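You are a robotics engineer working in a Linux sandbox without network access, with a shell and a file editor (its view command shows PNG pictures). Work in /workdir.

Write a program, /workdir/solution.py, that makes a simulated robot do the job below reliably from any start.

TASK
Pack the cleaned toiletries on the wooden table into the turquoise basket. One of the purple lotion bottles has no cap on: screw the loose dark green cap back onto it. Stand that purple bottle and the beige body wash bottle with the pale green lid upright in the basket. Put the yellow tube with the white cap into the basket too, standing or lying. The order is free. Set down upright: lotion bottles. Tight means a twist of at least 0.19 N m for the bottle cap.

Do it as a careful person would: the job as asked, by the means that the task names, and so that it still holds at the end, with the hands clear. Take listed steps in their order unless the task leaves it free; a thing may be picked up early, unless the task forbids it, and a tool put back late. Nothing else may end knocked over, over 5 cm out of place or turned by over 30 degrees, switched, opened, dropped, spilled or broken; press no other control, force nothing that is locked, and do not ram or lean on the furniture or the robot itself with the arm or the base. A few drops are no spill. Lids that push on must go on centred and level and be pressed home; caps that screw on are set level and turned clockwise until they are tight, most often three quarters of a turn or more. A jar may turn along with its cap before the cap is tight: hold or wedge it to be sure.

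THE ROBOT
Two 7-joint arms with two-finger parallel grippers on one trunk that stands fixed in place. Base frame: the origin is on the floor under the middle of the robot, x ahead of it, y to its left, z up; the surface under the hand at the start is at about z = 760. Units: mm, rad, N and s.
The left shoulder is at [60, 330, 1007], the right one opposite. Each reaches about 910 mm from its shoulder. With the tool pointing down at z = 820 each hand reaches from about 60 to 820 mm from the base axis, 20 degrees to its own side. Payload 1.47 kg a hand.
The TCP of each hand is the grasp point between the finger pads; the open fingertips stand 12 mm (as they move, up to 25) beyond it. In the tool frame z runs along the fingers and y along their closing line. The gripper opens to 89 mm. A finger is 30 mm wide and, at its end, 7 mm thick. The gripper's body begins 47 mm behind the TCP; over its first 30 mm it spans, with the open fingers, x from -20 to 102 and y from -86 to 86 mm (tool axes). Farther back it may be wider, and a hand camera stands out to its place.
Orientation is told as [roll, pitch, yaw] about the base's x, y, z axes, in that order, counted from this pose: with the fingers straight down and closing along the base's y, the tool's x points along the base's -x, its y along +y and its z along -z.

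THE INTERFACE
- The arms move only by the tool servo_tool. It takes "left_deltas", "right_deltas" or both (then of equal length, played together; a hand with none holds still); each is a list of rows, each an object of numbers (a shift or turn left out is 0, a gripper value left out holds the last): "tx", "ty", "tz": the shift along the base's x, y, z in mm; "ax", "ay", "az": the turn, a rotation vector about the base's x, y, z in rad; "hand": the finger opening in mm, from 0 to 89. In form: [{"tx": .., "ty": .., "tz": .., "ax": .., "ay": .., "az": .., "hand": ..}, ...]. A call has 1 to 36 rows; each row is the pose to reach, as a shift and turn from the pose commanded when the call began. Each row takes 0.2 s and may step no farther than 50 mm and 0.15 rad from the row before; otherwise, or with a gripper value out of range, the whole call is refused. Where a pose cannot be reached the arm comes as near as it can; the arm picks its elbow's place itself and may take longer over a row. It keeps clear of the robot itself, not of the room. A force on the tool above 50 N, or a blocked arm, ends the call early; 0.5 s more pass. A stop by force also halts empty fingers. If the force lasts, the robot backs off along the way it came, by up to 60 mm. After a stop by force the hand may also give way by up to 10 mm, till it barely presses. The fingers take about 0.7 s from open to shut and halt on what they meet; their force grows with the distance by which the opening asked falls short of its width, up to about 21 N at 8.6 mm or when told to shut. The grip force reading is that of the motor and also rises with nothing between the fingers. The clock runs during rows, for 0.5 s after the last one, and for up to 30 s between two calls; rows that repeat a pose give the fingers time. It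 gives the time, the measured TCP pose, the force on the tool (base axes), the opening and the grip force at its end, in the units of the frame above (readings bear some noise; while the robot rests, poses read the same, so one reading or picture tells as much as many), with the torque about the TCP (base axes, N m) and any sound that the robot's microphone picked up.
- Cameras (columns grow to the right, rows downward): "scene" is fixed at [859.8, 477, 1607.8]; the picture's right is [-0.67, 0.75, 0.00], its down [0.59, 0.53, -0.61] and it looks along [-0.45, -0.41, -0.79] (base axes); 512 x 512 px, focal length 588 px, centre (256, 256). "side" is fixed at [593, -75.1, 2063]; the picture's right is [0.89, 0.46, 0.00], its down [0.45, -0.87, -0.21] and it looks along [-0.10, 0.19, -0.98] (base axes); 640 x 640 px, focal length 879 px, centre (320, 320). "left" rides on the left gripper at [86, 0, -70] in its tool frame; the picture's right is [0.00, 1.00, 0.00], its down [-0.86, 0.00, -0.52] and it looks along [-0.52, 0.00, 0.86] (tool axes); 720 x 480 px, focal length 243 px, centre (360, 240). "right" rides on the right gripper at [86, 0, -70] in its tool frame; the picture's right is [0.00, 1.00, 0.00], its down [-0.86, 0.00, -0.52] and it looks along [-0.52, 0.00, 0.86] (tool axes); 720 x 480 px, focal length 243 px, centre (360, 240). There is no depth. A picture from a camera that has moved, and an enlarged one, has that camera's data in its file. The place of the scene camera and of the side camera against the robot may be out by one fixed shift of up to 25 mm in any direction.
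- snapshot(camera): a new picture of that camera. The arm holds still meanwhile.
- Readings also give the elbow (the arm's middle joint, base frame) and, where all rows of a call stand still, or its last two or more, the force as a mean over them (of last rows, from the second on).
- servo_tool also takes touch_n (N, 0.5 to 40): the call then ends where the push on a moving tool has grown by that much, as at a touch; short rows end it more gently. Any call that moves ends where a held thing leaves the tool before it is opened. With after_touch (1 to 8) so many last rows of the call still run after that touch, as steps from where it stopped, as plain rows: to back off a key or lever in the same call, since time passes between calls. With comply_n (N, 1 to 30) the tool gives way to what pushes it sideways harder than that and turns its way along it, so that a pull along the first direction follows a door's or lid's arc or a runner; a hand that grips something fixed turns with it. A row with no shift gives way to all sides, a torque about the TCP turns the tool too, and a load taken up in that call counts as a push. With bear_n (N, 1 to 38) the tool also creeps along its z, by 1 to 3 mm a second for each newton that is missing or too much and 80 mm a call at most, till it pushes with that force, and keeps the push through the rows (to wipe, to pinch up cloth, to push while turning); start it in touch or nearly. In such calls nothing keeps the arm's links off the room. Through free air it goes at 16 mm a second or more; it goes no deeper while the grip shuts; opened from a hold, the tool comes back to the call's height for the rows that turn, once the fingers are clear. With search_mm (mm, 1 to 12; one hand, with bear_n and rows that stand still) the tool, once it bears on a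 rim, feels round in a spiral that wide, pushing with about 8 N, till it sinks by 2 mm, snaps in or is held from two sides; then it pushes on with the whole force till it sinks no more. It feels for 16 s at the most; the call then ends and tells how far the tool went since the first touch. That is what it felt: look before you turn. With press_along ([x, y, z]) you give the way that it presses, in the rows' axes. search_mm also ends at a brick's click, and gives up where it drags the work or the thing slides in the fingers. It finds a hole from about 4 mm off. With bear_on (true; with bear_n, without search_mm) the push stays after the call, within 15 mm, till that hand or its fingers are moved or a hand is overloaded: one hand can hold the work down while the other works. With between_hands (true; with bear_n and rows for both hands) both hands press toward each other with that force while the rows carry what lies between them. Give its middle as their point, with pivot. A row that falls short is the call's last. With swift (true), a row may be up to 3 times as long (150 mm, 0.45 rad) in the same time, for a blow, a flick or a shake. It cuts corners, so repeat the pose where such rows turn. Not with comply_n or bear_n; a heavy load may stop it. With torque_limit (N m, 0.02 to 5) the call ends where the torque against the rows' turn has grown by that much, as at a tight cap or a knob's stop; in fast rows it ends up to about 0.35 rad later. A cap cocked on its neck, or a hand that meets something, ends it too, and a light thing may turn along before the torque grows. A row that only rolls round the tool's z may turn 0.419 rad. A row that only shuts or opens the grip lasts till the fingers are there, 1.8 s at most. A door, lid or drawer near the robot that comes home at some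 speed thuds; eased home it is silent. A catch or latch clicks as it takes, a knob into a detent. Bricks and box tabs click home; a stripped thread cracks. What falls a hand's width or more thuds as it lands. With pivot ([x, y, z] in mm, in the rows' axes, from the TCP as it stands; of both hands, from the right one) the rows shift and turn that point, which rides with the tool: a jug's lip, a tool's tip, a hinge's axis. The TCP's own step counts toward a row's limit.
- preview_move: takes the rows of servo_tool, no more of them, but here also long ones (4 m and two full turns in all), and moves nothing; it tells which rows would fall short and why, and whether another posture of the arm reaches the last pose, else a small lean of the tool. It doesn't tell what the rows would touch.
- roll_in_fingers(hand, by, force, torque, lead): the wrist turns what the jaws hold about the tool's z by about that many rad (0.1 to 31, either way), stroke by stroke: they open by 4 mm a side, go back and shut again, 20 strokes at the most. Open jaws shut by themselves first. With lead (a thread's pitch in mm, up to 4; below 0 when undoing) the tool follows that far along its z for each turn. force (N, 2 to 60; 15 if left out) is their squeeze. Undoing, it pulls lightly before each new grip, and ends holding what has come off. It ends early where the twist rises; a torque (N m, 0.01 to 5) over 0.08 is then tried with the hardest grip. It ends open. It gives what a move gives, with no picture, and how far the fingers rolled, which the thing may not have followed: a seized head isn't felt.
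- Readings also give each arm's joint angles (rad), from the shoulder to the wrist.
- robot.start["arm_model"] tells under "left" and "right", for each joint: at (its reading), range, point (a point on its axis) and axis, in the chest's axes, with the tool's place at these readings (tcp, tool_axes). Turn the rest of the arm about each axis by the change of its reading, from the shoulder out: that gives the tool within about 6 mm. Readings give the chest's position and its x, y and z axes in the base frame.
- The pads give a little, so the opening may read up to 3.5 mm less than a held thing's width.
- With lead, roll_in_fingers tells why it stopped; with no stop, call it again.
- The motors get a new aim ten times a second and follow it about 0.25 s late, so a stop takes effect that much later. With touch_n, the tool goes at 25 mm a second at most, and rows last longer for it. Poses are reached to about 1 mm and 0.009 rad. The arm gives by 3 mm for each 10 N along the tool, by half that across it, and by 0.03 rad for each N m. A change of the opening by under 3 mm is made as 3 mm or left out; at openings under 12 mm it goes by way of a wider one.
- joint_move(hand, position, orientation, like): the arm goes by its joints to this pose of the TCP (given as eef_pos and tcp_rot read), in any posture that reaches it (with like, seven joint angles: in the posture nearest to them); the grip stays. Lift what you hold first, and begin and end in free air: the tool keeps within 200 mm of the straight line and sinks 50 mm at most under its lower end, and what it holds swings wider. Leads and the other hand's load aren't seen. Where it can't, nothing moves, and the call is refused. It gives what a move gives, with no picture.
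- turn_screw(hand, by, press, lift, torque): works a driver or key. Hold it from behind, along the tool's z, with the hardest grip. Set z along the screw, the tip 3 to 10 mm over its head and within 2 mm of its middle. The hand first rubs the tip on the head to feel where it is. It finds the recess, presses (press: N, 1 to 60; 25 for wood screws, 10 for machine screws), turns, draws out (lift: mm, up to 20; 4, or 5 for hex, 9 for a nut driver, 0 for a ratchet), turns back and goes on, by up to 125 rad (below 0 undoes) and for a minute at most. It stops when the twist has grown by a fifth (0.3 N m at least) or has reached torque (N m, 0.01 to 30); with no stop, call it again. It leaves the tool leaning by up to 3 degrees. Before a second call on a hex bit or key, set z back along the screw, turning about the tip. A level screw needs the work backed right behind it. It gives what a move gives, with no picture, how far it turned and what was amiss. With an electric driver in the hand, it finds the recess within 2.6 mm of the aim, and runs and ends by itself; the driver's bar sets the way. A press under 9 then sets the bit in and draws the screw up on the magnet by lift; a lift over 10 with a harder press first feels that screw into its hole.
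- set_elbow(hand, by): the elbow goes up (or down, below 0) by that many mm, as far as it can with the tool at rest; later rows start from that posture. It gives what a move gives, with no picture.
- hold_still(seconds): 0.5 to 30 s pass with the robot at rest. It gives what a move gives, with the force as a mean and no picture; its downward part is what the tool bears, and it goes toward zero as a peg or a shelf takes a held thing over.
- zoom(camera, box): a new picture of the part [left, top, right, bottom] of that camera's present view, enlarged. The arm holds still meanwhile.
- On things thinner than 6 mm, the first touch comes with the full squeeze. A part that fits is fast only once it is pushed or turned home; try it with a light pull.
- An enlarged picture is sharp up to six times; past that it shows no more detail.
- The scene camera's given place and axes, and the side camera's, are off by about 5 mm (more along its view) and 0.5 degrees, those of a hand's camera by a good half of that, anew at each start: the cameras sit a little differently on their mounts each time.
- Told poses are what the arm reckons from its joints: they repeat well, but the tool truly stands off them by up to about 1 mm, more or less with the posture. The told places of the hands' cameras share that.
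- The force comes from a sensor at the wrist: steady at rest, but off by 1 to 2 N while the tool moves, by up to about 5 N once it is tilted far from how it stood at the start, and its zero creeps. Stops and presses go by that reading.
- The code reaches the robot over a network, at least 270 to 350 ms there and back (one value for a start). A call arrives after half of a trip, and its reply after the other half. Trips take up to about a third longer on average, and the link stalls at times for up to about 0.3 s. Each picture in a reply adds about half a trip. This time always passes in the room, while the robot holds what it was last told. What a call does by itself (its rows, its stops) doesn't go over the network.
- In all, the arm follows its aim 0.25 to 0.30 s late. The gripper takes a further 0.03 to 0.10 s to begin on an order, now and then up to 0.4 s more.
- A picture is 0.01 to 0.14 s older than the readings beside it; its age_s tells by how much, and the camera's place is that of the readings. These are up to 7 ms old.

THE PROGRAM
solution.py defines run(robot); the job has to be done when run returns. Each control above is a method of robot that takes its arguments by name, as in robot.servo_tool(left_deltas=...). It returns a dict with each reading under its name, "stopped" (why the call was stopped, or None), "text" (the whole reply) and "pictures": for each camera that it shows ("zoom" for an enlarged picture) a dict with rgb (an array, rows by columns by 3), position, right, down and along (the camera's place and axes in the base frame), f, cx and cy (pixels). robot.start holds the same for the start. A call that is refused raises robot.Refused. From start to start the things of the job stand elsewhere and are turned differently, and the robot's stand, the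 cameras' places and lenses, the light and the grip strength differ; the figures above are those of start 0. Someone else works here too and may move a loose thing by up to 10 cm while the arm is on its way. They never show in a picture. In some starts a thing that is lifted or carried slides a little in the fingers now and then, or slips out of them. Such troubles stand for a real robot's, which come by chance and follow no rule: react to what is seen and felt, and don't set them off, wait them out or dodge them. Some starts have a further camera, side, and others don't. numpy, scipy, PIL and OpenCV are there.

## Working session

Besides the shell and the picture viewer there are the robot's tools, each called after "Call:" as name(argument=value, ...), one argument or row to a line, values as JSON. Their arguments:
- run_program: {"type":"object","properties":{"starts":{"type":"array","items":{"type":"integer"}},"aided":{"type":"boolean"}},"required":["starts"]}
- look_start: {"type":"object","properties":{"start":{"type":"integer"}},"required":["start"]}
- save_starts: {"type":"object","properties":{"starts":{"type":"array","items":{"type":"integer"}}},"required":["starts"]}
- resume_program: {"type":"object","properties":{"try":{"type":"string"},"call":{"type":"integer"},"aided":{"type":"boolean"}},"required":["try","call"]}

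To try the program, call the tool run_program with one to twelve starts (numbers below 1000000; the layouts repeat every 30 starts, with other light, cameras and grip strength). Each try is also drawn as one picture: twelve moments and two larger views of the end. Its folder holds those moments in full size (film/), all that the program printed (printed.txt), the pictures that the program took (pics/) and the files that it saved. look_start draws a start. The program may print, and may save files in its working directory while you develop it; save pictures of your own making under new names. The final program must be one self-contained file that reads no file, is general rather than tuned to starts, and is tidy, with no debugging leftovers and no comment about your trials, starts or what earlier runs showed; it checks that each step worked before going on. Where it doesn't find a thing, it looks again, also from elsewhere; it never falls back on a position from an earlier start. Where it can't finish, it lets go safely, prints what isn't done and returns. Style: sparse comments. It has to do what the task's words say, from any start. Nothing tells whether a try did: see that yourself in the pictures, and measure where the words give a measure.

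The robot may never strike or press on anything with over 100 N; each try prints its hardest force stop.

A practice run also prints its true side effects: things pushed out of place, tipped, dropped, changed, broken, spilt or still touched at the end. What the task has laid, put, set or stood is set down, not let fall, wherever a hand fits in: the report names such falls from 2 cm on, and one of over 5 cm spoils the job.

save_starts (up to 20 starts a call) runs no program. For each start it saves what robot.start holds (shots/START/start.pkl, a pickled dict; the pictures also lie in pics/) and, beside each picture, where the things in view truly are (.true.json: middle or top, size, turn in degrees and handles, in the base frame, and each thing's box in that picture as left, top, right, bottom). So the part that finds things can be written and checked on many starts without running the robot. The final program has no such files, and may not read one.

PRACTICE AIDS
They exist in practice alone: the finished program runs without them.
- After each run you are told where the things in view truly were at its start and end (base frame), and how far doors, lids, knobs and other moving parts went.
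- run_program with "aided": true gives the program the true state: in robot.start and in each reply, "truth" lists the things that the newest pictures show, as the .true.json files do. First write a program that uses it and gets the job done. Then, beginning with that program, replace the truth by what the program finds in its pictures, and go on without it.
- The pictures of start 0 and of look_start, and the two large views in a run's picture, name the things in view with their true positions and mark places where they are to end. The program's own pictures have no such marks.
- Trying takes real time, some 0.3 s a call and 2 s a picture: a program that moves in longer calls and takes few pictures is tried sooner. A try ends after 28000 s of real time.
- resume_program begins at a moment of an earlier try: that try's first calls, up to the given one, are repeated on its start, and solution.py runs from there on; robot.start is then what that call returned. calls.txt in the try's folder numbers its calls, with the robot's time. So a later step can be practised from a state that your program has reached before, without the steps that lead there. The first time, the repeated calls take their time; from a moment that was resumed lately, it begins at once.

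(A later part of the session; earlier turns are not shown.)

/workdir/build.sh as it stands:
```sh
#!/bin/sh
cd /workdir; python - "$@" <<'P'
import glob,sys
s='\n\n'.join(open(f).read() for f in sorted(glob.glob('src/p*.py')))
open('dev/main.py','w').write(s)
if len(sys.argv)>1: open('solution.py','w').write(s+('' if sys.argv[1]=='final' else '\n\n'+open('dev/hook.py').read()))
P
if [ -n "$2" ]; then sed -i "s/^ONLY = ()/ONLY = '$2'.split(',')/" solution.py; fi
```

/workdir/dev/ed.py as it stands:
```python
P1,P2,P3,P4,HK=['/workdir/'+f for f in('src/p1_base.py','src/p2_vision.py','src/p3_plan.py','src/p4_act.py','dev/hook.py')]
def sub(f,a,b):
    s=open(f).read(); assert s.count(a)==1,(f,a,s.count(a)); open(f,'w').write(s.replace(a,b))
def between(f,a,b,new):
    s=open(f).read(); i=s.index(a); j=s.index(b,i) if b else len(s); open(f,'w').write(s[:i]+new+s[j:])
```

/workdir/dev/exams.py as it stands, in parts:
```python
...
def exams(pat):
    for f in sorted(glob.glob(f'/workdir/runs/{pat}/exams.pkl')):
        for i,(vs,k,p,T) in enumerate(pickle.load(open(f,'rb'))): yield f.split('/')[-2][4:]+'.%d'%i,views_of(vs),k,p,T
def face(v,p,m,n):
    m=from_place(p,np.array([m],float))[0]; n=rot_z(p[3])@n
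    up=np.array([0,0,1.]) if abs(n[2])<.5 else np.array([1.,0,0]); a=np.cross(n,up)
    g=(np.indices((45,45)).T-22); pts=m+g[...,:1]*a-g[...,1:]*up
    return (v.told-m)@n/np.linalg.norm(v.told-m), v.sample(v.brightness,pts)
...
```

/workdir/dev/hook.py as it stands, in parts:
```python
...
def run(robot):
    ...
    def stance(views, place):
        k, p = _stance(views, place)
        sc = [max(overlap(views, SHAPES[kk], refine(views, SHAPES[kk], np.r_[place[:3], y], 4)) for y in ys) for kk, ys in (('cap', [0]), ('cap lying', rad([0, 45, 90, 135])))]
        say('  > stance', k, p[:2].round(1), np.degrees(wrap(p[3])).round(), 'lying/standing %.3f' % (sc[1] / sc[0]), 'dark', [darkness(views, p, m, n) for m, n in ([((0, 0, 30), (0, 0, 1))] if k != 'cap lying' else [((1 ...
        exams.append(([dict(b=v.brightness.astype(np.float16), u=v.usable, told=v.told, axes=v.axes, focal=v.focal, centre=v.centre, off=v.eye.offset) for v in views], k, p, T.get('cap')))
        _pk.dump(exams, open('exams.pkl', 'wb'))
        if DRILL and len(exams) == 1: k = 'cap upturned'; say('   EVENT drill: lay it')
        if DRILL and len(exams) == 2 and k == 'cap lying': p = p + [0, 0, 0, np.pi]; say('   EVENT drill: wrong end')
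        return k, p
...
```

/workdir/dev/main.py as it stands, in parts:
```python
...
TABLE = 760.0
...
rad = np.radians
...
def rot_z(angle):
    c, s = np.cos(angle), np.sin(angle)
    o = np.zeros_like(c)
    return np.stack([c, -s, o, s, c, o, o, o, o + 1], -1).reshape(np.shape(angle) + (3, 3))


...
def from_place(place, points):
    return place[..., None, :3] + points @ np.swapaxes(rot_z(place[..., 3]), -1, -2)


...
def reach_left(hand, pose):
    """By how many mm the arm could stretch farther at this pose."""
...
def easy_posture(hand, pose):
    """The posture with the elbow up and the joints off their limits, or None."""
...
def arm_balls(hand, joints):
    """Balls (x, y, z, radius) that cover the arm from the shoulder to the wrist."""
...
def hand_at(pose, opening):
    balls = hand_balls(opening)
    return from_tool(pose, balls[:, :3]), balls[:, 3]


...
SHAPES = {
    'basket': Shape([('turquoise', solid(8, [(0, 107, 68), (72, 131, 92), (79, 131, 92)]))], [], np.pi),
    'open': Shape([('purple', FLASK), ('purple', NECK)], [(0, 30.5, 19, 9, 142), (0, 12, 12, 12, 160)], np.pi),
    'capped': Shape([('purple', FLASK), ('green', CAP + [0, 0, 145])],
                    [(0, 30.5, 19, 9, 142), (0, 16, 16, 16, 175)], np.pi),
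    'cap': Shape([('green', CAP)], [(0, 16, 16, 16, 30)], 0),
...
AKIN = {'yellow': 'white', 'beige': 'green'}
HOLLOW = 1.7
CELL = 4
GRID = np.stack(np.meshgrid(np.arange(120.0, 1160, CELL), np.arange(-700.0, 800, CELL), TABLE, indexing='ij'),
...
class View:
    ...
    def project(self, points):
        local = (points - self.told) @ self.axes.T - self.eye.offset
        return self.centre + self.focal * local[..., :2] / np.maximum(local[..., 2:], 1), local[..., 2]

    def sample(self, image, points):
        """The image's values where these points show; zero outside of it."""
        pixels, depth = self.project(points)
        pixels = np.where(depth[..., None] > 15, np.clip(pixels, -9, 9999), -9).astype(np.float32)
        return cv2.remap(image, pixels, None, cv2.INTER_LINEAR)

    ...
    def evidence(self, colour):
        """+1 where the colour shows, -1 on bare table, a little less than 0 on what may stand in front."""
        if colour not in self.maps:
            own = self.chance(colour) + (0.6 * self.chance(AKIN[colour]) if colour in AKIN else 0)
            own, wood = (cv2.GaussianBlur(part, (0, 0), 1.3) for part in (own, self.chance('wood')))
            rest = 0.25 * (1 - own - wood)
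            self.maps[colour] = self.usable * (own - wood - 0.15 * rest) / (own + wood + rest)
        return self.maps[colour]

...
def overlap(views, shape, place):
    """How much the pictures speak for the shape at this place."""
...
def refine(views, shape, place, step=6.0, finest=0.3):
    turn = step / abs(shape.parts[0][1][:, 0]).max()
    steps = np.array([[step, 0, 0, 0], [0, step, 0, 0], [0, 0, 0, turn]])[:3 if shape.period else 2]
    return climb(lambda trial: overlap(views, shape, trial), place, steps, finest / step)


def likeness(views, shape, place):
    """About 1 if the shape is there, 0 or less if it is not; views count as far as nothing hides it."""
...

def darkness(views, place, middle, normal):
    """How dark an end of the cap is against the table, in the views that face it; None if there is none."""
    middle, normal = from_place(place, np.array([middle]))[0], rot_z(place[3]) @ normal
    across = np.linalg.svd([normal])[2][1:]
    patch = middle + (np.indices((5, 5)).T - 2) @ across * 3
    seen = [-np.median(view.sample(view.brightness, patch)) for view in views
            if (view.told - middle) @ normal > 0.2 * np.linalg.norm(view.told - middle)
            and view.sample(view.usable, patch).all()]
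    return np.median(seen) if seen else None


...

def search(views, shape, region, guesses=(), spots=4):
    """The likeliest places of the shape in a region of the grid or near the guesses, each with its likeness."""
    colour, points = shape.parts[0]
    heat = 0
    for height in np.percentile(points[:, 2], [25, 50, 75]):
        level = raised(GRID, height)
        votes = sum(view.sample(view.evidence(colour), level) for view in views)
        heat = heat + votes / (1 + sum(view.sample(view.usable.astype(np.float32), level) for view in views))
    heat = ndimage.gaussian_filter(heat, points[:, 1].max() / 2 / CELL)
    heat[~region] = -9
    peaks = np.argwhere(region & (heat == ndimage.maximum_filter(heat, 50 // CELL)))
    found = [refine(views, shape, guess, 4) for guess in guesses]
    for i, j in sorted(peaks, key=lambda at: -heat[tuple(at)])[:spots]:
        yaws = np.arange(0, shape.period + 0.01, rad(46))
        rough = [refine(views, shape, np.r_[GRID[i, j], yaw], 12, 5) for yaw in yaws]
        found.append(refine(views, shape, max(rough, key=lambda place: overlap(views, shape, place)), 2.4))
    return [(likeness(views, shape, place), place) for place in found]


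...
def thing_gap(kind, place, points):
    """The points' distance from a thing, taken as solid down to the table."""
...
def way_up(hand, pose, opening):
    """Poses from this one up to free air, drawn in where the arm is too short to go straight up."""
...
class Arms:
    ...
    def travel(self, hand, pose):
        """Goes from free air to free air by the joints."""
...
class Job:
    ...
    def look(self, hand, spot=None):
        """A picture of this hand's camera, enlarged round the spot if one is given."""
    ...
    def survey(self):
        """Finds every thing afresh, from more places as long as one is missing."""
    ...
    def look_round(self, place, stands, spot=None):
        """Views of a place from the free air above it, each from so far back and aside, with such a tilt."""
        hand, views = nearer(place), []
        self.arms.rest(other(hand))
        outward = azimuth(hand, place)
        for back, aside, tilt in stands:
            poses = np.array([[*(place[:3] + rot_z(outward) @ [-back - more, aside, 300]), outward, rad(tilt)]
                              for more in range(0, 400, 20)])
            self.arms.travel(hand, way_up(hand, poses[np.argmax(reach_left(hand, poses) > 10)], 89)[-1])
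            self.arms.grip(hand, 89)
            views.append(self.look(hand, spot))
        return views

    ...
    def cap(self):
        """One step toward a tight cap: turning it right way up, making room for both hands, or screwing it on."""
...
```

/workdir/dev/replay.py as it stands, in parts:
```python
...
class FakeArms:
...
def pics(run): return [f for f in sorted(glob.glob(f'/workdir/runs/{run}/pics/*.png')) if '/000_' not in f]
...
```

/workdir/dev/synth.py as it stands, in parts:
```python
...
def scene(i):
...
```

View /workdir/view/cap.png

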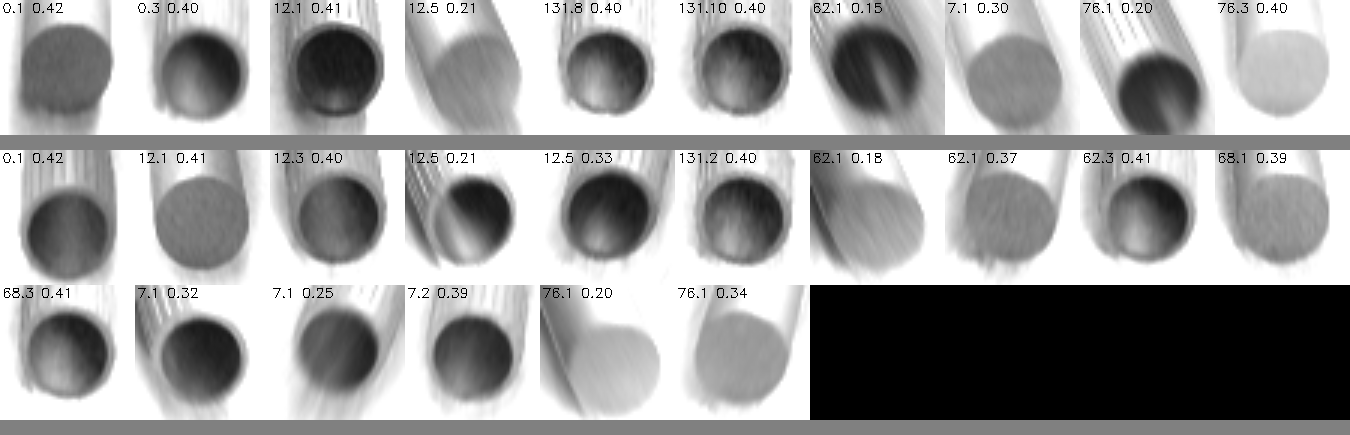

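```bash
cd /workdir/dev && cat > t1.py <<'E'
from exams import *
res=[]
for name,vs,k,p,T in exams('035*'):
    for m,n in ([((15*w,0,16),np.array([w,0,0.])) for w in (1,-1)] if k=='cap lying' else [((0,0,30),np.array([0,0,1.]))]):
        for v in vs:
            c,im=face(v,p,m,n)
            if c>0.2:
                g=np.hypot(*(np.indices((45,45))-22)); x=-im[g<=9]
                res.append((k,np.percentile(x,85),np.percentile(x,85)-np.percentile(x,25)))
for k in ('cap','cap upturned','cap lying'):
    a=np.array([r[1:] for r in res if r[0]==k]); print(k,len(a),np.histogram(a[:,0],np.arange(0,3.3,.2))[0], a[:,0].min().round(2),a[:,0].max().round(2))
print(np.arange(0,3.3,.2).round(1))
E
python t1.py; cat > t2.py <<'E'
from replay import *
P=pics('035_start68'); P=[f for f in P if 'zoom' not in f]
job=Job(R); job.arms=FakeArms(P[:6]); job.survey()
job.arms=FakeArms(P[-18:]); views=[job.look('left' if 'left' in f else 'right') for f in P[-18:]]
p=np.r_[648,-207,TABLE,0]; S=SHAPES['cap']
for n in (6,12,18):
    print(n,round(likeness(views[:n],S,refine(views[:n],S,p)),2),[(round(float(s),2),q[:2].round().tolist()) for s,q in search(views[:n],S,job.scene.edge>12)])
print([round(float(likeness([v],S,refine([v],S,p,2))),2) for v in views])
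ims=[]
for f,v in zip(P[-18:],views):
    x,y=v.project(p[:3]+[0,0,15])[0].astype(int)
    if 25<x<695 and 25<y<455:
        w=np.s_[y-25:y+25,x-25:x+25]; a=cv2.imread(f)[w]; e=np.clip(v.evidence('green')[w]*127+128,0,255).astype(np.uint8)
        ims.append(cv2.resize(np.vstack([a,np.dstack([e]*3)]),(100,200),interpolation=0))
cv2.imwrite('/workdir/view/cap.png',np.hstack(ims))
E
python t2.py
```

```text
cap 48 [ 0 12 19 14  3  0  0  0  0  0  0  0  0  0  0  0] 0.21 0.87
cap upturned 69 [ 0  0  0  0  0  0  0  0  0  0  9 36 15  9  0  0] 2.05 2.71
cap lying 35 [0 0 0 1 3 4 1 1 2 6 7 4 5 1 0 0] 0.71 2.76
[0.  0.2 0.4 0.6 0.8 1.  1.2 1.4 1.6 1.8 2.  2.2 2.4 2.6 2.8 3.  3.2]
6 0.34 [(0.35, [650.0, -205.0]), (0.13, [1034.0, 753.0]), (0.02, [654.0, -340.0]), (0.0, [729.0, 286.0])]
12 0.35 [(0.35, [648.0, -205.0]), (0.11, [1091.0, 786.0]), (0.05, [656.0, -337.0]), (0.13, [324.0, -483.0])]
18 0.35 [(0.35, [648.0, -205.0]), (0.15, [1091.0, 788.0]), (0.06, [655.0, -339.0]), (0.1, [632.0, -670.0])]
[0.41, 0.0, 0.26, 0.45, 0.51, 0.24, 0.56, 0.44, 0.27, 0.33, 0.5, 0.3, 0.52, 0.62, 0.3, 0.42, 0.43, 0.26]
```

View /workdir/view/cap.png

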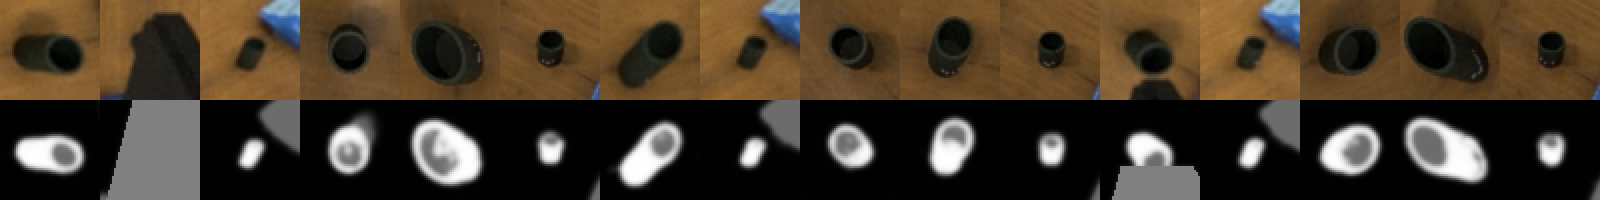

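```bash
cd /workdir/dev && python - <<'E'
from ed import *
sub(P2,'''            own, wood = (cv2.GaussianBlur''','''            if colour == 'green':  # the cap's hollow is black
                own = np.maximum(own, ndimage.binary_fill_holes(own > 0.4) & (self.brightness < -1.4))
            own, wood = (cv2.GaussianBlur''')
between(P2,"def darkness(","def search(views",'''def hollowness(views, place, middle, normal):
    """How far an end of the cap is too dark and uneven to be the closed one; 0 if no view faces it."""
    middle, normal = from_place(place, np.array([middle]))[0], rot_z(place[3]) @ normal
    patch = middle + (np.indices((7, 7)).T - 3) @ np.linalg.svd([normal])[2][1:] * 2.2
    shades = [view.sample(view.brightness, patch) for view in views
              if (view.told - middle) @ normal > 0.2 * np.linalg.norm(view.told - middle)
              and view.sample(view.usable, patch).all()]
    return np.median([3 * shade.std() - shade.mean() - 1.7 for shade in shades] or [0])


def cap_stance(views, place):
    """Whether the cap stands, is upturned or lies, and where: told by its outline and by its hollow."""
    fits = [(kind, refine(views, SHAPES[kind], np.r_[place[:3], yaw], 4))
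            for kind, yaws in (('cap', [0]), ('cap lying', rad([0, 45, 90, 135]))) for yaw in yaws]
    kind, place = max(fits, key=lambda fit: overlap(views, SHAPES[fit[0]], fit[1]))
    if kind == 'cap':
        return 'cap upturned' if hollowness(views, place, (0, 0, 30), (0, 0, 1)) > 0 else kind, place
    ahead, behind = (hollowness(views, place, (15 * way, 0, 16), (way, 0, 0)) for way in (1, -1))
    return kind, place + [0, 0, 0, np.pi * (ahead > behind)]


''')
sub(P2,"HOLLOW = 1.7\n","")
sub(P4,'''                              for more in range(0, 400, 20)])
            self.arms.travel(hand, way_up(hand, poses[np.argmax(reach_left(hand, poses) > 10)], 89)[-1])
''','''                              for more in sorted(range(-200, 400, 20), key=abs)])
            easy = (reach_left(hand, poses) > 10) & (poses[:, 0] > 270)
            self.arms.travel(hand, way_up(hand, poses[easy.argmax()], 89)[-1])
''')
sub(HK,"[darkness(views, p, m, n) for","[round(float(hollowness(views, p, m, n)), 2) for")
E
cd .. && ./build.sh; cd dev; python t2.py; cat > t1.py <<'E'
from exams import *
res={}
for name,vs,k,p,T in exams(sys.argv[1]):
    for m,n in ([((15*w,0,16),(w,0,0)) for w in (1,-1)] if k=='cap lying' else [((0,0,30),(0,0,1))]):
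        h=hollowness(vs,p,m,n)
        if h: res.setdefault(k,[]).append(round(float(h),2))
for k,a in res.items(): print(k,sorted(a))
E
python t1.py '035*'
```

```text
6 0.47 [(0.48, [650.0, -205.0]), (0.13, [1034.0, 753.0]), (0.02, [654.0, -340.0]), (0.0, [729.0, 286.0])]
12 0.5 [(0.5, [648.0, -205.0]), (0.11, [1091.0, 786.0]), (0.05, [656.0, -337.0]), (0.13, [324.0, -483.0])]
18 0.49 [(0.49, [648.0, -205.0]), (0.15, [1091.0, 788.0]), (0.06, [655.0, -339.0]), (0.1, [632.0, -670.0])]
[0.63, 0.0, 0.27, 0.61, 0.74, 0.25, 0.56, 0.66, 0.3, 0.56, 0.73, 0.52, 0.53, 0.62, 0.32, 0.67, 0.78, 0.29]
cap [-1.16, -1.1, -1.1, -1.09, -1.08, -1.08, -1.07, -1.05, -1.04, -1.03, -1.03, -1.0, -0.97, -0.96, -0.89, -0.83]
cap lying [-0.95, -0.75, -0.66, -0.64, -0.55, -0.49, -0.44, -0.41, -0.2, 0.43, 0.51, 0.52, 0.57, 0.61, 0.65, 0.67, 0.78, 0.99, 1.16, 1.23, 1.23, 1.29, 1.3, 1.31, 1.32, 1.37, 1.38, 1.41, 1.47, 1.47, 1.63, 1.84]
cap upturned [1.19, 1.22, 1.22, 1.26, 1.27, 1.27, 1.31, 1.32, 1.37, 1.4, 1.43, 1.47, 1.48, 1.5, 1.5, 1.51, 1.53, 1.57, 1.59, 1.63, 1.64, 1.66, 1.93]
```

```bash
cd /workdir && ./build.sh dev cap && awk 'length>120' src/*.py; cat > dev/caps.sh <<'E'
#!/bin/sh
for d in /workdir/runs/$1_start*; do echo == ${d##*start} $(tail -1 $d/printed.txt); grep "> stance\|TROUBLE\|> slide\|EVENT dr" $d/log.txt | sed 's/lying\/standing/ls/; s/\([0-9]\.[0-9][0-9]\)[0-9]*/\1/g; s/\.0\b//g; s/ \[[0-9.]*s\]//; s/  > //; s/stance //; s/ *EVENT//' | cut -c1-110 | uniq | head -${2:-12}; done
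E
chmod +x dev/caps.sh
```

```text
(no output)
```

Call:
run_program(
  starts=[31,7,68,131,63,75,20,26],
  aided=true,
)

```text
start 31: the program ran to its end; ended at 456 s after 250 calls; force stops 0; side effects: none; picture: runs/036_start31/film.png
truly, at the start (base frame, mm): slim lotion bottle middle [619.0, -48.0, 840.0], turned -3.0 degrees; basket top [659.0, 327.0, 764.0], turned -137.0 degrees; body wash bottle middle [422.0, -117.0, 821.0], turned 86.0 degrees; sun lotion tube middle [815.0, -231.0, 774.0], turned 29.0 degrees; plastic basket middle [659.0, 327.0, 800.0], turned -137.0 degrees; body wash bottle lid middle [422.0, -117.0, 889.0], turned to -0.0 degrees (shut 0.0, open 150.0); bottle cap middle [490.0, -100.0, 775.0], turned -90.0 degrees; wipes pack flap middle [527.0, -353.0, 797.0], turned to -0.0 degrees (shut 0.0, open 176.0); wet wipe middle [528.0, -358.0, 783.0], its own corners [[608.0, -292.0, 783.0], [430.0, -322.0, 783.0], [437.0, -359.0, 784.0], [614.0, -329.0, 784.0]], 66% lying open; wipes pack middle [527.0, -354.0, 778.0], turned -170.0 degrees
truly, at the end (base frame, mm): slim lotion bottle middle [600.0, -59.0, 840.0], turned 110.0 degrees; basket top [659.0, 327.0, 764.0], turned -137.0 degrees; body wash bottle middle [422.0, -117.0, 821.0], turned 86.0 degrees; sun lotion tube middle [815.0, -231.0, 774.0], turned 29.0 degrees; plastic basket middle [659.0, 327.0, 800.0], turned -137.0 degrees; body wash bottle lid middle [422.0, -117.0, 889.0], turned to -0.0 degrees (shut 0.0, open 150.0); wipes pack flap middle [527.0, -353.0, 797.0], turned to -0.0 degrees (shut 0.0, open 176.0); wet wipe middle [528.0, -358.0, 783.0], its own corners [[608.0, -292.0, 783.0], [430.0, -322.0, 783.0],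 [437.0, -359.0, 784.0], [614.0, -329.0, 784.0]], 66% lying open; wipes pack middle [527.0, -354.0, 778.0], turned -170.0 degrees
truly, parts that move: body wash bottle lid turns from 0 (shut) to 150 (open) degrees: -0 at the start, -0 to -0 on the way, -0 at the end; wipes pack flap turns from 0 (shut) to 176 (open) degrees: -0 at the start, -0 to -0 on the way, -0 at the end; shampoo bottle lid turns from 0 (shut) to 150 (open) degrees: -0 at the start, -0 to -0 on the way, -0 at the end
Looking again: the right arm cannot carry its load that way
All is packed, and the cap is tight.

start 7: the program ran to its end; ended at 382 s after 198 calls; force stops 0; side effects: none; picture: runs/036_start7/film.png
truly, at the start (base frame, mm): slim lotion bottle middle [680.0, 136.0, 840.0], turned 164.0 degrees; basket top [807.0, 378.0, 764.0], turned 94.0 degrees; body wash bottle middle [384.0, -56.0, 821.0], turned -175.0 degrees; sun lotion tube middle [746.0, -189.0, 774.0], turned 8.0 degrees; plastic basket middle [807.0, 378.0, 800.0], turned 94.0 degrees; body wash bottle lid middle [384.0, -56.0, 889.0], turned to -0.0 degrees (shut 0.0, open 150.0); bottle cap middle [540.0, -100.0, 775.0], turned -90.0 degrees
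truly, at the end (base frame, mm): slim lotion bottle middle [570.0, 2.0, 840.0], turned -67.0 degrees; basket top [807.0, 378.0, 764.0], turned 94.0 degrees; body wash bottle middle [384.0, -56.0, 821.0], turned -175.0 degrees; sun lotion tube middle [746.0, -189.0, 774.0], turned 8.0 degrees; plastic basket middle [807.0, 378.0, 800.0], turned 94.0 degrees; wipes pack flap middle [577.0, -353.0, 797.0], turned to -0.0 degrees (shut 0.0, open 176.0); body wash bottle lid middle [384.0, -56.0, 889.0], turned to -0.0 degrees (shut 0.0, open 150.0); wet wipe middle [578.0, -358.0, 783.0], its own corners [[658.0, -292.0, 783.0], [480.0, -322.0, 783.0], [487.0, -359.0, 784.0], [664.0, -329.0, 784.0]], 66% lying open; wipes pack middle [577.0, -354.0, 778.0], turned -170.0 degrees
truly, parts that move: body wash bottle lid turns from 0 (shut) to 150 (open) degrees: -0 at the start, -0 to -0 on the way, -0 at the end; wipes pack flap turns from 0 (shut) to 176 (open) degrees: -0 at the start, -0 to -0 on the way, -0 at the end; shampoo bottle lid turns from 0 (shut) to 150 (open) degrees: -0 at the start, -0 to -0 on the way, -0 at the end
Looking again: the cap is not where it was
All is packed, and the cap is tight.

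start 68: the program ran to its end; ended at 436 s after 221 calls; force stops 0; side effects: none; picture: runs/036_start68/film.png
truly, at the start (base frame, mm): slim lotion bottle middle [710.0, 147.0, 840.0], turned 135.0 degrees; basket top [733.0, 362.0, 764.0], turned 1.0 degrees; body wash bottle middle [444.0, 218.0, 821.0], turned -111.0 degrees; sun lotion tube middle [633.0, 95.0, 774.0], turned 164.0 degrees; plastic basket middle [733.0, 362.0, 800.0], turned 1.0 degrees; body wash bottle lid middle [444.0, 218.0, 889.0], turned to -0.0 degrees (shut 0.0, open 150.0); bottle cap middle [540.0, -100.0, 775.0], turned -90.0 degrees; tube cap middle [649.0, 155.0, 780.0], turned 164.0 degrees
truly, at the end (base frame, mm): slim lotion bottle middle [571.0, 0.0, 840.0], turned 159.0 degrees; basket top [733.0, 362.0, 764.0], turned 1.0 degrees; body wash bottle middle [444.0, 218.0, 821.0], turned -111.0 degrees; sun lotion tube middle [633.0, 95.0, 774.0], turned 164.0 degrees; plastic basket middle [733.0, 362.0, 800.0], turned 1.0 degrees; body wash bottle lid middle [444.0, 218.0, 889.0], turned to -0.0 degrees (shut 0.0, open 150.0); wipes pack flap middle [577.0, -353.0, 797.0], turned to -0.0 degrees (shut 0.0, open 176.0); wet wipe middle [578.0, -358.0, 783.0], its own corners [[658.0, -292.0, 783.0], [480.0, -322.0, 783.0], [487.0, -359.0, 784.0], [664.0, -329.0, 784.0]], 66% lying open; wipes pack middle [577.0, -354.0, 778.0], turned -170.0 degrees
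truly, parts that move: body wash bottle lid turns from 0 (shut) to 150 (open) degrees: -0 at the start, -0 to -0 on the way, -0 at the end; wipes pack flap turns from 0 (shut) to 176 (open) degrees: -0 at the start, -0 to -0 on the way, -0 at the end; shampoo bottle lid turns from 0 (shut) to 150 (open) degrees: -0 at the start, -0 to -0 on the way, -0 at the end
All is packed, and the cap is tight.

start 131: the program ran to its end; ended at 333 s after 172 calls; force stops 0; side effects: none; picture: runs/036_start131/film.png
truly, at the start (base frame, mm): slim lotion bottle middle [710.0, -53.0, 840.0], turned -29.0 degrees; basket top [771.0, 377.0, 764.0], turned 157.0 degrees; body wash bottle middle [462.0, 21.0, 821.0], turned -68.0 degrees; sun lotion tube middle [967.0, 151.0, 774.0], turned 98.0 degrees; plastic basket middle [771.0, 377.0, 800.0], turned 157.0 degrees; body wash bottle lid middle [462.0, 21.0, 889.0], turned to -0.0 degrees (shut 0.0, open 150.0); wipes pack flap middle [627.0, -353.0, 797.0], turned to -0.0 degrees (shut 0.0, open 176.0); wet wipe middle [628.0, -358.0, 783.0], its own corners [[708.0, -292.0, 783.0], [530.0, -322.0, 783.0], [537.0, -359.0, 784.0], [714.0, -329.0, 784.0]], 66% lying open; wipes pack middle [627.0, -353.0, 778.0], turned -170.0 degrees
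truly, at the end (base frame, mm): slim lotion bottle middle [599.0, -30.0, 840.0], turned 106.0 degrees; basket top [771.0, 377.0, 764.0], turned 157.0 degrees; body wash bottle middle [462.0, 21.0, 821.0], turned -68.0 degrees; sun lotion tube middle [967.0, 151.0, 774.0], turned 98.0 degrees; plastic basket middle [771.0, 377.0, 800.0], turned 157.0 degrees; wipes pack flap middle [627.0, -353.0, 797.0], turned to -0.0 degrees (shut 0.0, open 176.0)
truly, parts that move: body wash bottle lid turns from 0 (shut) to 150 (open) degrees: -0 at the start, -0 to -0 on the way, -0 at the end; wipes pack flap turns from 0 (shut) to 176 (open) degrees: -0 at the start, -0 to -0 on the way, -0 at the end; shampoo bottle lid turns from 0 (shut) to 150 (open) degrees: -0 at the start, -0 to -0 on the way, -0 at the end
Looking again: the cap slipped out of the fingers
All is packed, and the cap is tight.

start 63: the program ran to its end; ended at 428 s after 227 calls; force stops 0; side effects: none; picture: runs/036_start63/film.png
truly, at the start (base frame, mm): slim lotion bottle middle [665.0, 17.0, 840.0], turned 39.0 degrees; basket top [761.0, 240.0, 764.0], turned -117.0 degrees; body wash bottle middle [441.0, -5.0, 821.0], turned 151.0 degrees; sun lotion tube middle [757.0, -51.0, 774.0], turned -7.0 degrees; plastic basket middle [761.0, 240.0, 800.0], turned -117.0 degrees; body wash bottle lid middle [441.0, -5.0, 889.0], turned to -0.0 degrees (shut 0.0, open 150.0); bottle cap middle [540.0, -100.0, 775.0], turned -90.0 degrees
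truly, at the end (base frame, mm): slim lotion bottle middle [600.0, -60.0, 840.0], turned 107.0 degrees; basket top [761.0, 240.0, 764.0], turned -117.0 degrees; body wash bottle middle [441.0, -5.0, 821.0], turned 151.0 degrees; sun lotion tube middle [757.0, -51.0, 774.0], turned -7.0 degrees; plastic basket middle [761.0, 240.0, 800.0], turned -117.0 degrees; wipes pack flap middle [577.0, -353.0, 797.0], turned to -0.0 degrees (shut 0.0, open 176.0); wet wipe middle [578.0, -358.0, 783.0], its own corners [[658.0, -292.0, 783.0], [480.0, -322.0, 783.0], [487.0, -359.0, 784.0], [664.0, -329.0, 784.0]], 66% lying open; wipes pack middle [577.0, -354.0, 778.0], turned -170.0 degrees
truly, parts that move: body wash bottle lid turns from 0 (shut) to 150 (open) degrees: -0 at the start, -0 to -0 on the way, -0 at the end; wipes pack flap turns from 0 (shut) to 176 (open) degrees: -0 at the start, -0 to -0 on the way, -0 at the end; shampoo bottle lid turns from 0 (shut) to 150 (open) degrees: -0 at the start, -0 to -0 on the way, -0 at the end
All is packed, and the cap is tight.

start 75: the program ran to its end; ended at 418 s after 234 calls; force stops 0; side effects: none; picture: runs/036_start75/film.png
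truly, at the start (base frame, mm): slim lotion bottle middle [642.0, -163.0, 840.0], turned -96.0 degrees; basket top [708.0, 186.0, 764.0], turned -43.0 degrees; body wash bottle middle [502.0, 115.0, 821.0], turned 114.0 degrees; sun lotion tube middle [749.0, -67.0, 774.0], turned -179.0 degrees; plastic basket middle [708.0, 186.0, 800.0], turned -43.0 degrees; body wash bottle lid middle [502.0, 115.0, 889.0], turned to -0.0 degrees (shut 0.0, open 150.0); bottle cap middle [540.0, -150.0, 775.0], turned -90.0 degrees
truly, at the end (base frame, mm): slim lotion bottle middle [572.0, -31.0, 840.0], turned -7.0 degrees; basket top [708.0, 186.0, 764.0], turned -43.0 degrees; body wash bottle middle [502.0, 115.0, 821.0], turned 114.0 degrees; sun lotion tube middle [749.0, -67.0, 774.0], turned -179.0 degrees; plastic basket middle [708.0, 186.0, 800.0], turned -43.0 degrees; body wash bottle lid middle [502.0, 115.0, 889.0], turned to -0.0 degrees (shut 0.0, open 150.0); wipes pack flap middle [577.0, -403.0, 797.0], turned to -0.0 degrees (shut 0.0, open 176.0); wet wipe middle [578.0, -408.0, 783.0], its own corners [[658.0, -342.0, 783.0], [480.0, -372.0, 783.0], [487.0, -409.0, 784.0], [664.0, -379.0, 784.0]], 66% lying open; wipes pack middle [577.0, -404.0, 778.0], turned -170.0 degrees
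truly, parts that move: body wash bottle lid turns from 0 (shut) to 150 (open) degrees: -0 at the start, -0 to -0 on the way, -0 at the end; wipes pack flap turns from 0 (shut) to 176 (open) degrees: -0 at the start, -0 to -0 on the way, -0 at the end; shampoo bottle lid turns from 0 (shut) to 150 (open) degrees: -0 at the start, -0 to -0 on the way, -0 at the end
All is packed, and the cap is tight.

start 20: the program ran to its end; ended at 474 s after 250 calls; force stops 0; side effects: none; picture: runs/036_start20/film.png
truly, at the start (base frame, mm): slim lotion bottle middle [695.0, -152.0, 840.0], turned -59.0 degrees; basket top [665.0, 190.0, 764.0], turned 103.0 degrees; body wash bottle middle [385.0, -126.0, 821.0], turned 93.0 degrees; sun lotion tube middle [796.0, -33.0, 774.0], turned -58.0 degrees; plastic basket middle [665.0, 190.0, 800.0], turned 103.0 degrees; body wash bottle lid middle [385.0, -126.0, 889.0], turned to -0.0 degrees (shut 0.0, open 150.0); bottle cap middle [540.0, -200.0, 775.0], turned -90.0 degrees; wipes pack flap middle [577.0, -453.0, 797.0], turned to -0.0 degrees (shut 0.0, open 176.0); wet wipe middle [578.0, -458.0, 783.0], its own corners [[658.0, -392.0, 783.0], [480.0, -422.0, 783.0], [487.0, -459.0, 784.0], [664.0, -429.0, 784.0]], 66% lying open; wipes pack middle [577.0, -454.0, 778.0], turned -170.0 degrees
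truly, at the end (base frame, mm): slim lotion bottle middle [570.0, -28.0, 840.0], turned -63.0 degrees; basket top [665.0, 190.0, 764.0], turned 103.0 degrees; body wash bottle middle [385.0, -126.0, 821.0], turned 93.0 degrees; sun lotion tube middle [796.0, -33.0, 774.0], turned -58.0 degrees; plastic basket middle [665.0, 190.0, 800.0], turned 103.0 degrees; body wash bottle lid middle [385.0, -126.0, 889.0], turned to -0.0 degrees (shut 0.0, open 150.0); wipes pack flap middle [577.0, -453.0, 797.0], turned to -0.0 degrees (shut 0.0, open 176.0); wet wipe middle [578.0, -458.0, 783.0], its own corners [[658.0, -392.0, 783.0], [480.0, -422.0, 783.0], [487.0, -459.0, 784.0], [664.0, -429.0, 784.0]], 66% lying open; wipes pack middle [577.0, -454.0, 778.0], turned -170.0 degrees
truly, parts that move: body wash bottle lid turns from 0 (shut) to 150 (open) degrees: -0 at the start, -0 to -0 on the way, -0 at the end; wipes pack flap turns from 0 (shut) to 176 (open) degrees: -0 at the start, -0 to -0 on the way, -0 at the end; shampoo bottle lid turns from 0 (shut) to 150 (open) degrees: -0 at the start, -0 to -0 on the way, -0 at the end
Looking again: the right arm cannot carry its load that way
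All is packed, and the cap is tight.

start 26: the program ran to its end; ended at 404 s after 215 calls; force stops 0; side effects: none; picture: runs/036_start26/film.png
truly, at the start (base frame, mm): slim lotion bottle middle [652.0, -150.0, 840.0], turned 147.0 degrees; basket top [476.0, 137.0, 764.0], turned -84.0 degrees; body wash bottle middle [255.0, -106.0, 821.0], turned -30.0 degrees; sun lotion tube middle [741.0, 103.0, 774.0], turned 19.0 degrees; plastic basket middle [476.0, 137.0, 800.0], turned -84.0 degrees; body wash bottle lid middle [255.0, -106.0, 889.0], turned to -0.0 degrees (shut 0.0, open 150.0); bottle cap middle [390.0, -100.0, 775.0], turned -90.0 degrees; wipes pack flap middle [427.0, -353.0, 797.0], turned to -0.0 degrees (shut 0.0, open 176.0); wet wipe middle [428.0, -358.0, 783.0], its own corners [[508.0, -292.0, 783.0], [330.0, -322.0, 783.0], [337.0, -359.0, 784.0], [514.0, -329.0, 784.0]], 66% lying open; wipes pack middle [427.0, -353.0, 778.0], turned -170.0 degrees; bottle cap middle [840.0, -247.0, 932.0], turned -90.0 degrees; shampoo bottle lid middle [854.0, -66.0, 915.0], turned to -0.0 degrees (shut 0.0, open 150.0); tall lotion bottle middle [840.0, -247.0, 846.0], turned -90.0 degrees
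truly, at the end (base frame, mm): slim lotion bottle middle [571.0, -30.0, 840.0], turned -57.0 degrees; basket top [494.0, 139.0, 764.0], turned -86.0 degrees; body wash bottle middle [255.0, -106.0, 821.0], turned -30.0 degrees; sun lotion tube middle [741.0, 103.0, 774.0], turned 19.0 degrees; plastic basket middle [494.0, 139.0, 800.0], turned -86.0 degrees; wipes pack flap middle [427.0, -353.0, 797.0], turned to -0.0 degrees (shut 0.0, open 176.0); wet wipe middle [428.0, -358.0, 783.0], its own corners [[508.0, -292.0, 783.0], [330.0, -322.0, 783.0], [337.0, -359.0, 784.0], [514.0, -329.0, 784.0]], 66% lying open; wipes pack middle [427.0, -353.0, 778.0], turned -170.0 degrees; body wash bottle lid middle [255.0, -106.0, 889.0], turned to -0.0 degrees (shut 0.0, open 150.0)
truly, parts that move: body wash bottle lid turns from 0 (shut) to 150 (open) degrees: -0 at the start, -0 to -0 on the way, -0 at the end; wipes pack flap turns from 0 (shut) to 176 (open) degrees: -0 at the start, -0 to -0 on the way, -0 at the end; shampoo bottle lid turns from 0 (shut) to 150 (open) degrees: -0 at the start, -0 to -0 on the way, -0 at the end
All is packed, and the cap is tight.
```

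```bash
cd /workdir && dev/caps.sh 036 14
```

```text
== 131 All is packed, and the cap is tight.
cap [ 589.9 -100. ] 0 ls 0.91 dark [-1.07] T (590, -100, 775, -90, 0)
 drill: lay it
cap lying [ 538.5 -175.7] 45 ls 1.15 dark [0, 1.87] T (538, -176, 776, -45, 90)
 drill: wrong end
!!! TROUBLE the cap slipped out of the fingers
cap [ 632.7 -198.8] 0 ls 0.91 dark [-1.08] T (633, -199, 775, -147, 0)
cap [ 632.7 -198.3] 0 ls 0.91 dark [-0.96] T (633, -199, 775, -147, 0)
== 20 All is packed, and the cap is tight.
cap [ 541.8 -200. ] 0 ls 0.93 dark [-1.02] T (540, -200, 775, -90, 0)
 drill: lay it
!!! TROUBLE the right arm cannot carry its load that way
cap lying [ 510.8 -206.8] 8 ls 1.05 dark [0, 0.61] T (509, -206, 776, -82, 90)
 drill: wrong end
cap upturned [ 512.5 -211.5] 0 ls 0.90 dark [1.38] T (510, -212, 776, 52, 179)
cap lying [ 514.5 -207.4] 41 ls 1.11 dark [0, 1.68] T (513, -207, 776, -44, 90)
cap [ 545.2 -207.7] 0 ls 0.92 dark [-1.06] T (543, -208, 775, -128, 0)
cap [ 545.5 -208. ] 0 ls 0.93 dark [-1.19] T (543, -208, 775, -128, 0)
== 26 All is packed, and the cap is tight.
cap [390.2 -99.7] 0 ls 0.91 dark [-1.14] T (390, -100, 775, -90, 0)
 drill: lay it
cap lying [ 389.8 -177.2] -22 ls 1.15 dark [-0.33, 0.2] T (390, -177, 776, 68, 90)
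 drill: wrong end
slide done cap l push c12/4 x36 z28 h-218 t0 o0 ->(461,-187,133) lift0
cap lying [ 420.  -187.9] -70 ls 1.04 dark [-0.32, 0.29] T (420, -188, 776, 20, 90)
slide done cap r push c12/3 x14 z28 h-275 t0 o0 ->(492,-158,-40) lift0
cap lying [ 489.5 -141.8] -44 ls 1.09 dark [-0.02, 0.09] T (489, -142, 776, -134, 90)
cap [ 480.5 -180. ] 0 ls 0.90 dark [-1] T (480, -180, 775, -165, 0)
cap [ 480.6 -180. ] 0 ls 0.91 dark [-1.11] T (480, -180, 775, -165, 0)
== 31 All is packed, and the cap is tight.
cap [490.1 -99.8] 0 ls 0.93 dark [-0.85] T (490, -100, 775, -90, 0)
 drill: lay it
cap lying [ 389.3 -241.9] 160 ls 1.13 dark [-0.85, 1.34] T (388, -241, 776, -112, 90)
 drill: wrong end
slide done cap r push c12/10 x-26 z28 h-325 t0 o0 ->(418,-207,-7) lift0
cap lying [ 408.6 -207. ] -175 ls 1.11 dark [-1, 0] T (407, -207, 776, -86, 89)
!!! TROUBLE the right arm cannot carry its load that way
cap lying [ 408.3 -206.5] -175 ls 1.11 dark [-0.84, 0] T (407, -206, 776, -85, 89)
cap [ 390.5 -210.5] 0 ls 0.92 dark [-1.13] T (389, -210, 775, 162, 0)
cap [ 390.5 -210.5] 0 ls 0.91 dark [-1.13] T (389, -210, 775, 162, 0)
== 63 All is packed, and the cap is tight.
cap [540.  -98.1] 0 ls 0.91 dark [-1.09] T (540, -100, 775, -90, 0)
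 drill: lay it
cap lying [ 481.5 -179.4] -135 ls 1.14 dark [-0.52, 0] T (481, -182, 776, -45, 90)
 drill: wrong end
cap upturned [ 480. -177.] 0 ls 0.91 dark [1.71] T (480, -179, 775, -34, 180)
cap lying [ 479.1 -210.5] 2 ls 1.12 dark [0, 0.28] T (479, -213, 776, -90, 90)
cap [ 480.3 -207.7] 0 ls 0.91 dark [-1.19] T (480, -210, 775, -134, 0)
cap [ 480.  -207.7] 0 ls 0.91 dark [-1.09] T (480, -210, 775, -134, 0)
== 68 All is packed, and the cap is tight.
cap [541.2 -98.5] 0 ls 0.91 dark [-1.07] T (540, -100, 775, -90, 0)
 drill: lay it
cap lying [ 540.  -175.7] 21 ls 1.09 dark [0, 1.21] T (539, -177, 776, -68, 90)
 drill: wrong end
cap upturned [ 541.6 -177.9] 0 ls 0.89 dark [1.4] T (540, -179, 775, -23, 180)
cap lying [ 539.4 -177.2] 21 ls 1.09 dark [0, 1] T (538, -178, 776, -68, 90)
cap [ 542.5 -177.5] 0 ls 0.91 dark [-1.13] T (541, -179, 775, -116, 0)
cap [ 542.8 -177.8] 0 ls 0.90 dark [-1.21] T (541, -179, 775, -116, 0)
== 7 All is packed, and the cap is tight.
cap [ 540.9 -100.3] 0 ls 0.92 dark [-1.09] T (540, -100, 775, -90, 0)
 drill: lay it
cap lying [ 537.9 -178.9] 66 ls 1.15 dark [-0.58, 1.05] T (537, -178, 776, -23, 90)
 drill: wrong end
!!! TROUBLE the cap is not where it was
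cap lying [ 543.1 -167.3] 56 ls 1.17 dark [-0.64, 1.07] T (542, -167, 776, -33, 89)
cap [ 540.9 -179.7] 0 ls 0.91 dark [-1.18] T (540, -179, 775, -102, 0)
cap [ 541.2 -179.4] 0 ls 0.91 dark [-1.15] T (540, -179, 775, -102, 0)
== 75 All is packed, and the cap is tight.
cap [ 538.5 -149.5] 0 ls 0.91 dark [-1.05] T (540, -150, 775, -90, 0)
 drill: lay it
cap lying [ 450.8 -179.1] -113 ls 1.16 dark [-0.52, 0.94] T (452, -180, 776, 158, 90)
 drill: wrong end
cap upturned [ 449.3 -178.5] 0 ls 0.90 dark [1.83] T (450, -180, 776, 55, 178)
cap lying [ 450.5 -180.6] 44 ls 1.14 dark [0, 1.96] T (452, -181, 776, -45, 90)
cap [ 447.7 -178.8] 0 ls 0.91 dark [-1.13] T (449, -180, 775, -123, 0)
cap [ 447.7 -179.3] 0 ls 0.92 dark [-0.98] T (449, -180, 775, -123, 0)
```

```bash
cd /workdir && sed 's/ q \[[^]]*\]//; s/ M \[[^]]*\]//' runs/036_start26/log.txt > /tmp/l.txt; grep -n "T basket" /tmp/l.txt; n=$(grep -n "T basket" /tmp/l.txt | sed -n 2p | cut -d: -f1); sed -n "$((n-12)),$((n+8))p" /tmp/l.txt | cut -c1-170; grep -h -A3 "EVENT preview" runs/036_start20/log.txt runs/036_start31/log.txt | cut -c1-230 | head -16
```

```text
4:      T basket 476 137 800 -84 0
195:      T basket 479 136 801 -84 1
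211:      T basket 479 135 802 -85 2
218:      T basket 480 135 805 -85 4
221:      T basket 486 138 808 -84 8
226:      T basket 489 139 809 -85 9
229:      T basket 494 139 800 -86 0
163 293s joint r  (356.9 -11.9 1080.0 20 20) o88.4 F [-0.7, 0.1, 0.2]  
166 299s joint r  (273.2 -254.0 1080.1 20 40) o88.4 F [-0.4, 0.0, 0.3]  
  > stance cap [ 480.6 -180. ] 0.0 lying/standing 0.918 dark [-1.11] T (480.0, -180.0, 775.0, -165.0, 0)
169 304s joint r  (329.7 -399.8 1130.0 35 55) o88.4 F [0.1, 0.1, 0.3]  
170 306s servo l  (329.9 400.0 1130.6 -35 55) o68.1 F [0.7, 0.0, -0.4]  
171 310s joint l  (565.2 -24.3 1107.8 127 -70) o68.1 F [0.7, -0.1, -0.5]  
  > observe #172  open(570 -30 127) e(-1.0 0.0 4) [0.1s]
173 313s servo l  (565.3 -22.5 978.8 127 -70) o68.1 F [0.9, -0.2, -0.6]  
  > observe #174  open(570 -30 127) e(-1.0 0.0 4) [0.1s]
175 319s servo l {'touch_n': 4} (565.9 -24.6 867.6 127 -70) o68.1 F [0.9, -0.1, -0.7]  ['the left wrist leant on something, up to 26 N']
  > observe #176  open(570 -30 127) e(-1.0 0.0 4) [0.1s]
177 322s servo l  (566.1 -26.1 868.8 127 -70) o36.9 F [0.8, 0.1, -0.7]  ['the left wrist leant on something, up to 34 N', 'hardest press of base, trunk or arm so far: 34 
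      T basket 479 136 801 -84 1
  > transfer cap r c0/0 x0 z32 h30 t0 o58 ->(569,-30,0) lift222 [0.1s]
178 324s servo r  (329.5 -400.2 1129.7 35 55) o58.5 F [-0.3, -0.2, 0.3]  ['the left wrist leant on something, up to 34 N', 'hardest press of base, trunk or arm so far: 34
179 327s joint r  (481.3 -180.6 1046.3 30 0) o58.5 F [-0.4, -0.1, 0.4]  ['the left wrist leant on something, up to 36 N', 'hardest press of base, trunk or arm so far: 36 
  > observe #180  cap(482 -182 0) e(1.6 -1.5 -0) [0.1s]
181 330s servo r  (481.4 -180.8 850.8 30 0) o58.5 F [-0.5, 0.1, 0.5]  ['the left wrist leant on something, up to 35 N', 'hardest press of base, trunk or arm so far: 36 N'
  > observe #182  cap(482 -181 0) e(2.1 -1.0 -0) [0.1s]
183 334s servo r {'touch_n': 4} (482.3 -181.6 791.2 30 0) o58.5 F [-0.4, 0.2, 0.5]  ['the left wrist leant on something, up to 34 N', 'hardest press of base, trunk or arm
  > observe #184  cap(482 -181 0) e(2.1 -1.0 -0) [0.1s]
   EVENT preview right hand would fall short: row 11, 12, 13, 14, 15, 16, 17, 18, 19, 20 (row 11: joint 1, 6 at its end (1 is at the shoulder); short by 21.0 mm and 0.105 rad; another posture of the arm reaches the la
35 70s servo r  (526.7 -209.9 814.9 30 55) o32.0 q [2.06, -1.1, -1.88, 2.71, 0.31, -0.87, -1.33] F [0.7, 0.0, 0.2] M [-0.04, 0.08, 0.04]  
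      T cap 539 -200 800 -90 0
   SLIDE cap [ 0.4 -1.  -0.4  0. ]
   EVENT preview right hand would fall short: row 16, 17, 18, 19, 20, 21, 22, 23, 24, 25 (row 16: joint 1, 6 at its end (1 is at the shoulder); short by 21.0 mm and 0.105 rad; another posture of the arm reaches the la
!!! TROUBLE the right arm cannot carry its load that way
  > transfer cap r c0/1 x-14 z30 h30 t55 o58 ->(510,-210,8) lift87 [0.1s]
36 72s servo r  (526.7 -210.2 838.9 30 55) o32.0 q [2.02, -1.02, -1.79, 2.73, 0.38, -0.82, -1.3] F [0.5, -0.3, -0.2] M [0.02, 0.03, 0.05]  
--
   EVENT preview right hand would fall short: row 18, 19, 20, 21, 22, 23, 24 (row 18: joint 1, 6 at its end (1 is at the shoulder); short by 8.0 mm and 0.017 rad; another posture of the arm reaches the last pose)
88 164s servo r  (392.1 -207.7 815.1 5 55) o31.3 q [2.98, -0.75, -2.33, 2.99, 0.61, -1.56, -0.25] F [0.0, 0.2, 0.4] M [-0.04, 0.06, -0.04]  
   EVENT preview right hand would fall short: row 18, 19, 20, 21, 22, 23, 24 (row 18: joint 1, 6 at its end (1 is at the shoulder); short by 6.0 mm and 0.017 rad; another posture of the arm reaches the last pose)
!!! TROUBLE the right arm cannot carry its load that way
  > transfer cap r c0/3 x17 z30 h180 t55 o58 ->(480,-240,-130) lift81 [0.1s]
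89 166s servo r  (392.0 -207.2 839.5 5 54) o31.3 q [2.91, -0.58, -2.17, 3.03, 0.72, -1.42, -0.24] F [0.1, 0.3, 0.4] M [-0.05, 0.06, -0.06]  
--
```

```bash
cd /workdir && for f in $(grep -l "leant\|struck\|hardest press" runs/*/log.txt); do echo $f $(grep -o "the [a-z]* [a-z]* \(leant\|struck\)[^']*" $f | sort | uniq -c | sort -k9 -n | tail -1); done; ls runs/*/log.txt | wc -l; grep "^17[1357] " runs/036_start26/log.txt | grep -o "^[0-9]*\|q \[[^]]*\]" | paste - -; cd dev; python - <<'E'
from main import *
import re
L=[l for l in open('/workdir/runs/036_start26/log.txt') if l.startswith('175 ')][0]
q=np.array(eval(re.search(r'q (\[[^]]*\])',L).group(1)))
pose=np.r_[565.9,-24.6,867.6,rad(127),rad(-70)]; B=np.r_[476,137,760,rad(-84)]
for name,j in (('actual',q),('easy',easy_posture('left',pose))):
    b=arm_balls('left',j); print(name,j.round(2),b[6:9].round(),(thing_gap('basket',B,b[:,:3])-b[:,3]).round()[6:10])
c,r=hand_at(pose,68); print('hand',(thing_gap('basket',B,c)-r).min(), c[-2:].round())
E
```

```text
runs/036_start26/log.txt 4 the left wrist leant on something, up to 34 N
87
171	q [0.13, 0.17, 0.16, 2.02, -1.31, -0.6, -2.16]
173	q [0.24, 0.4, 0.1, 2.24, -0.79, -0.8, -2.79]
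175	q [0.52, 0.72, -0.16, 2.18, -0.61, -1.07, -2.91]
177	q [0.52, 0.72, -0.16, 2.18, -0.61, -1.08, -2.9]
actual [ 0.52  0.72 -0.16  2.18 -0.61 -1.07 -2.91] [[425. 190. 882.  58.]
 [413. 190. 925.  58.]
 [401. 190. 969.  58.]] [ -3.  30.  71. 114.]
easy [ 0.85  0.81 -0.55  2.14 -0.61 -1.2  -2.64] [[442. 201. 889.  58.]
 [424. 191. 930.  58.]
 [406. 181. 970.  58.]] [ 14.  38.  73. 112.]
hand 14.70550537109375 [[447. 133. 939.]
 [422. 167. 955.]]
```

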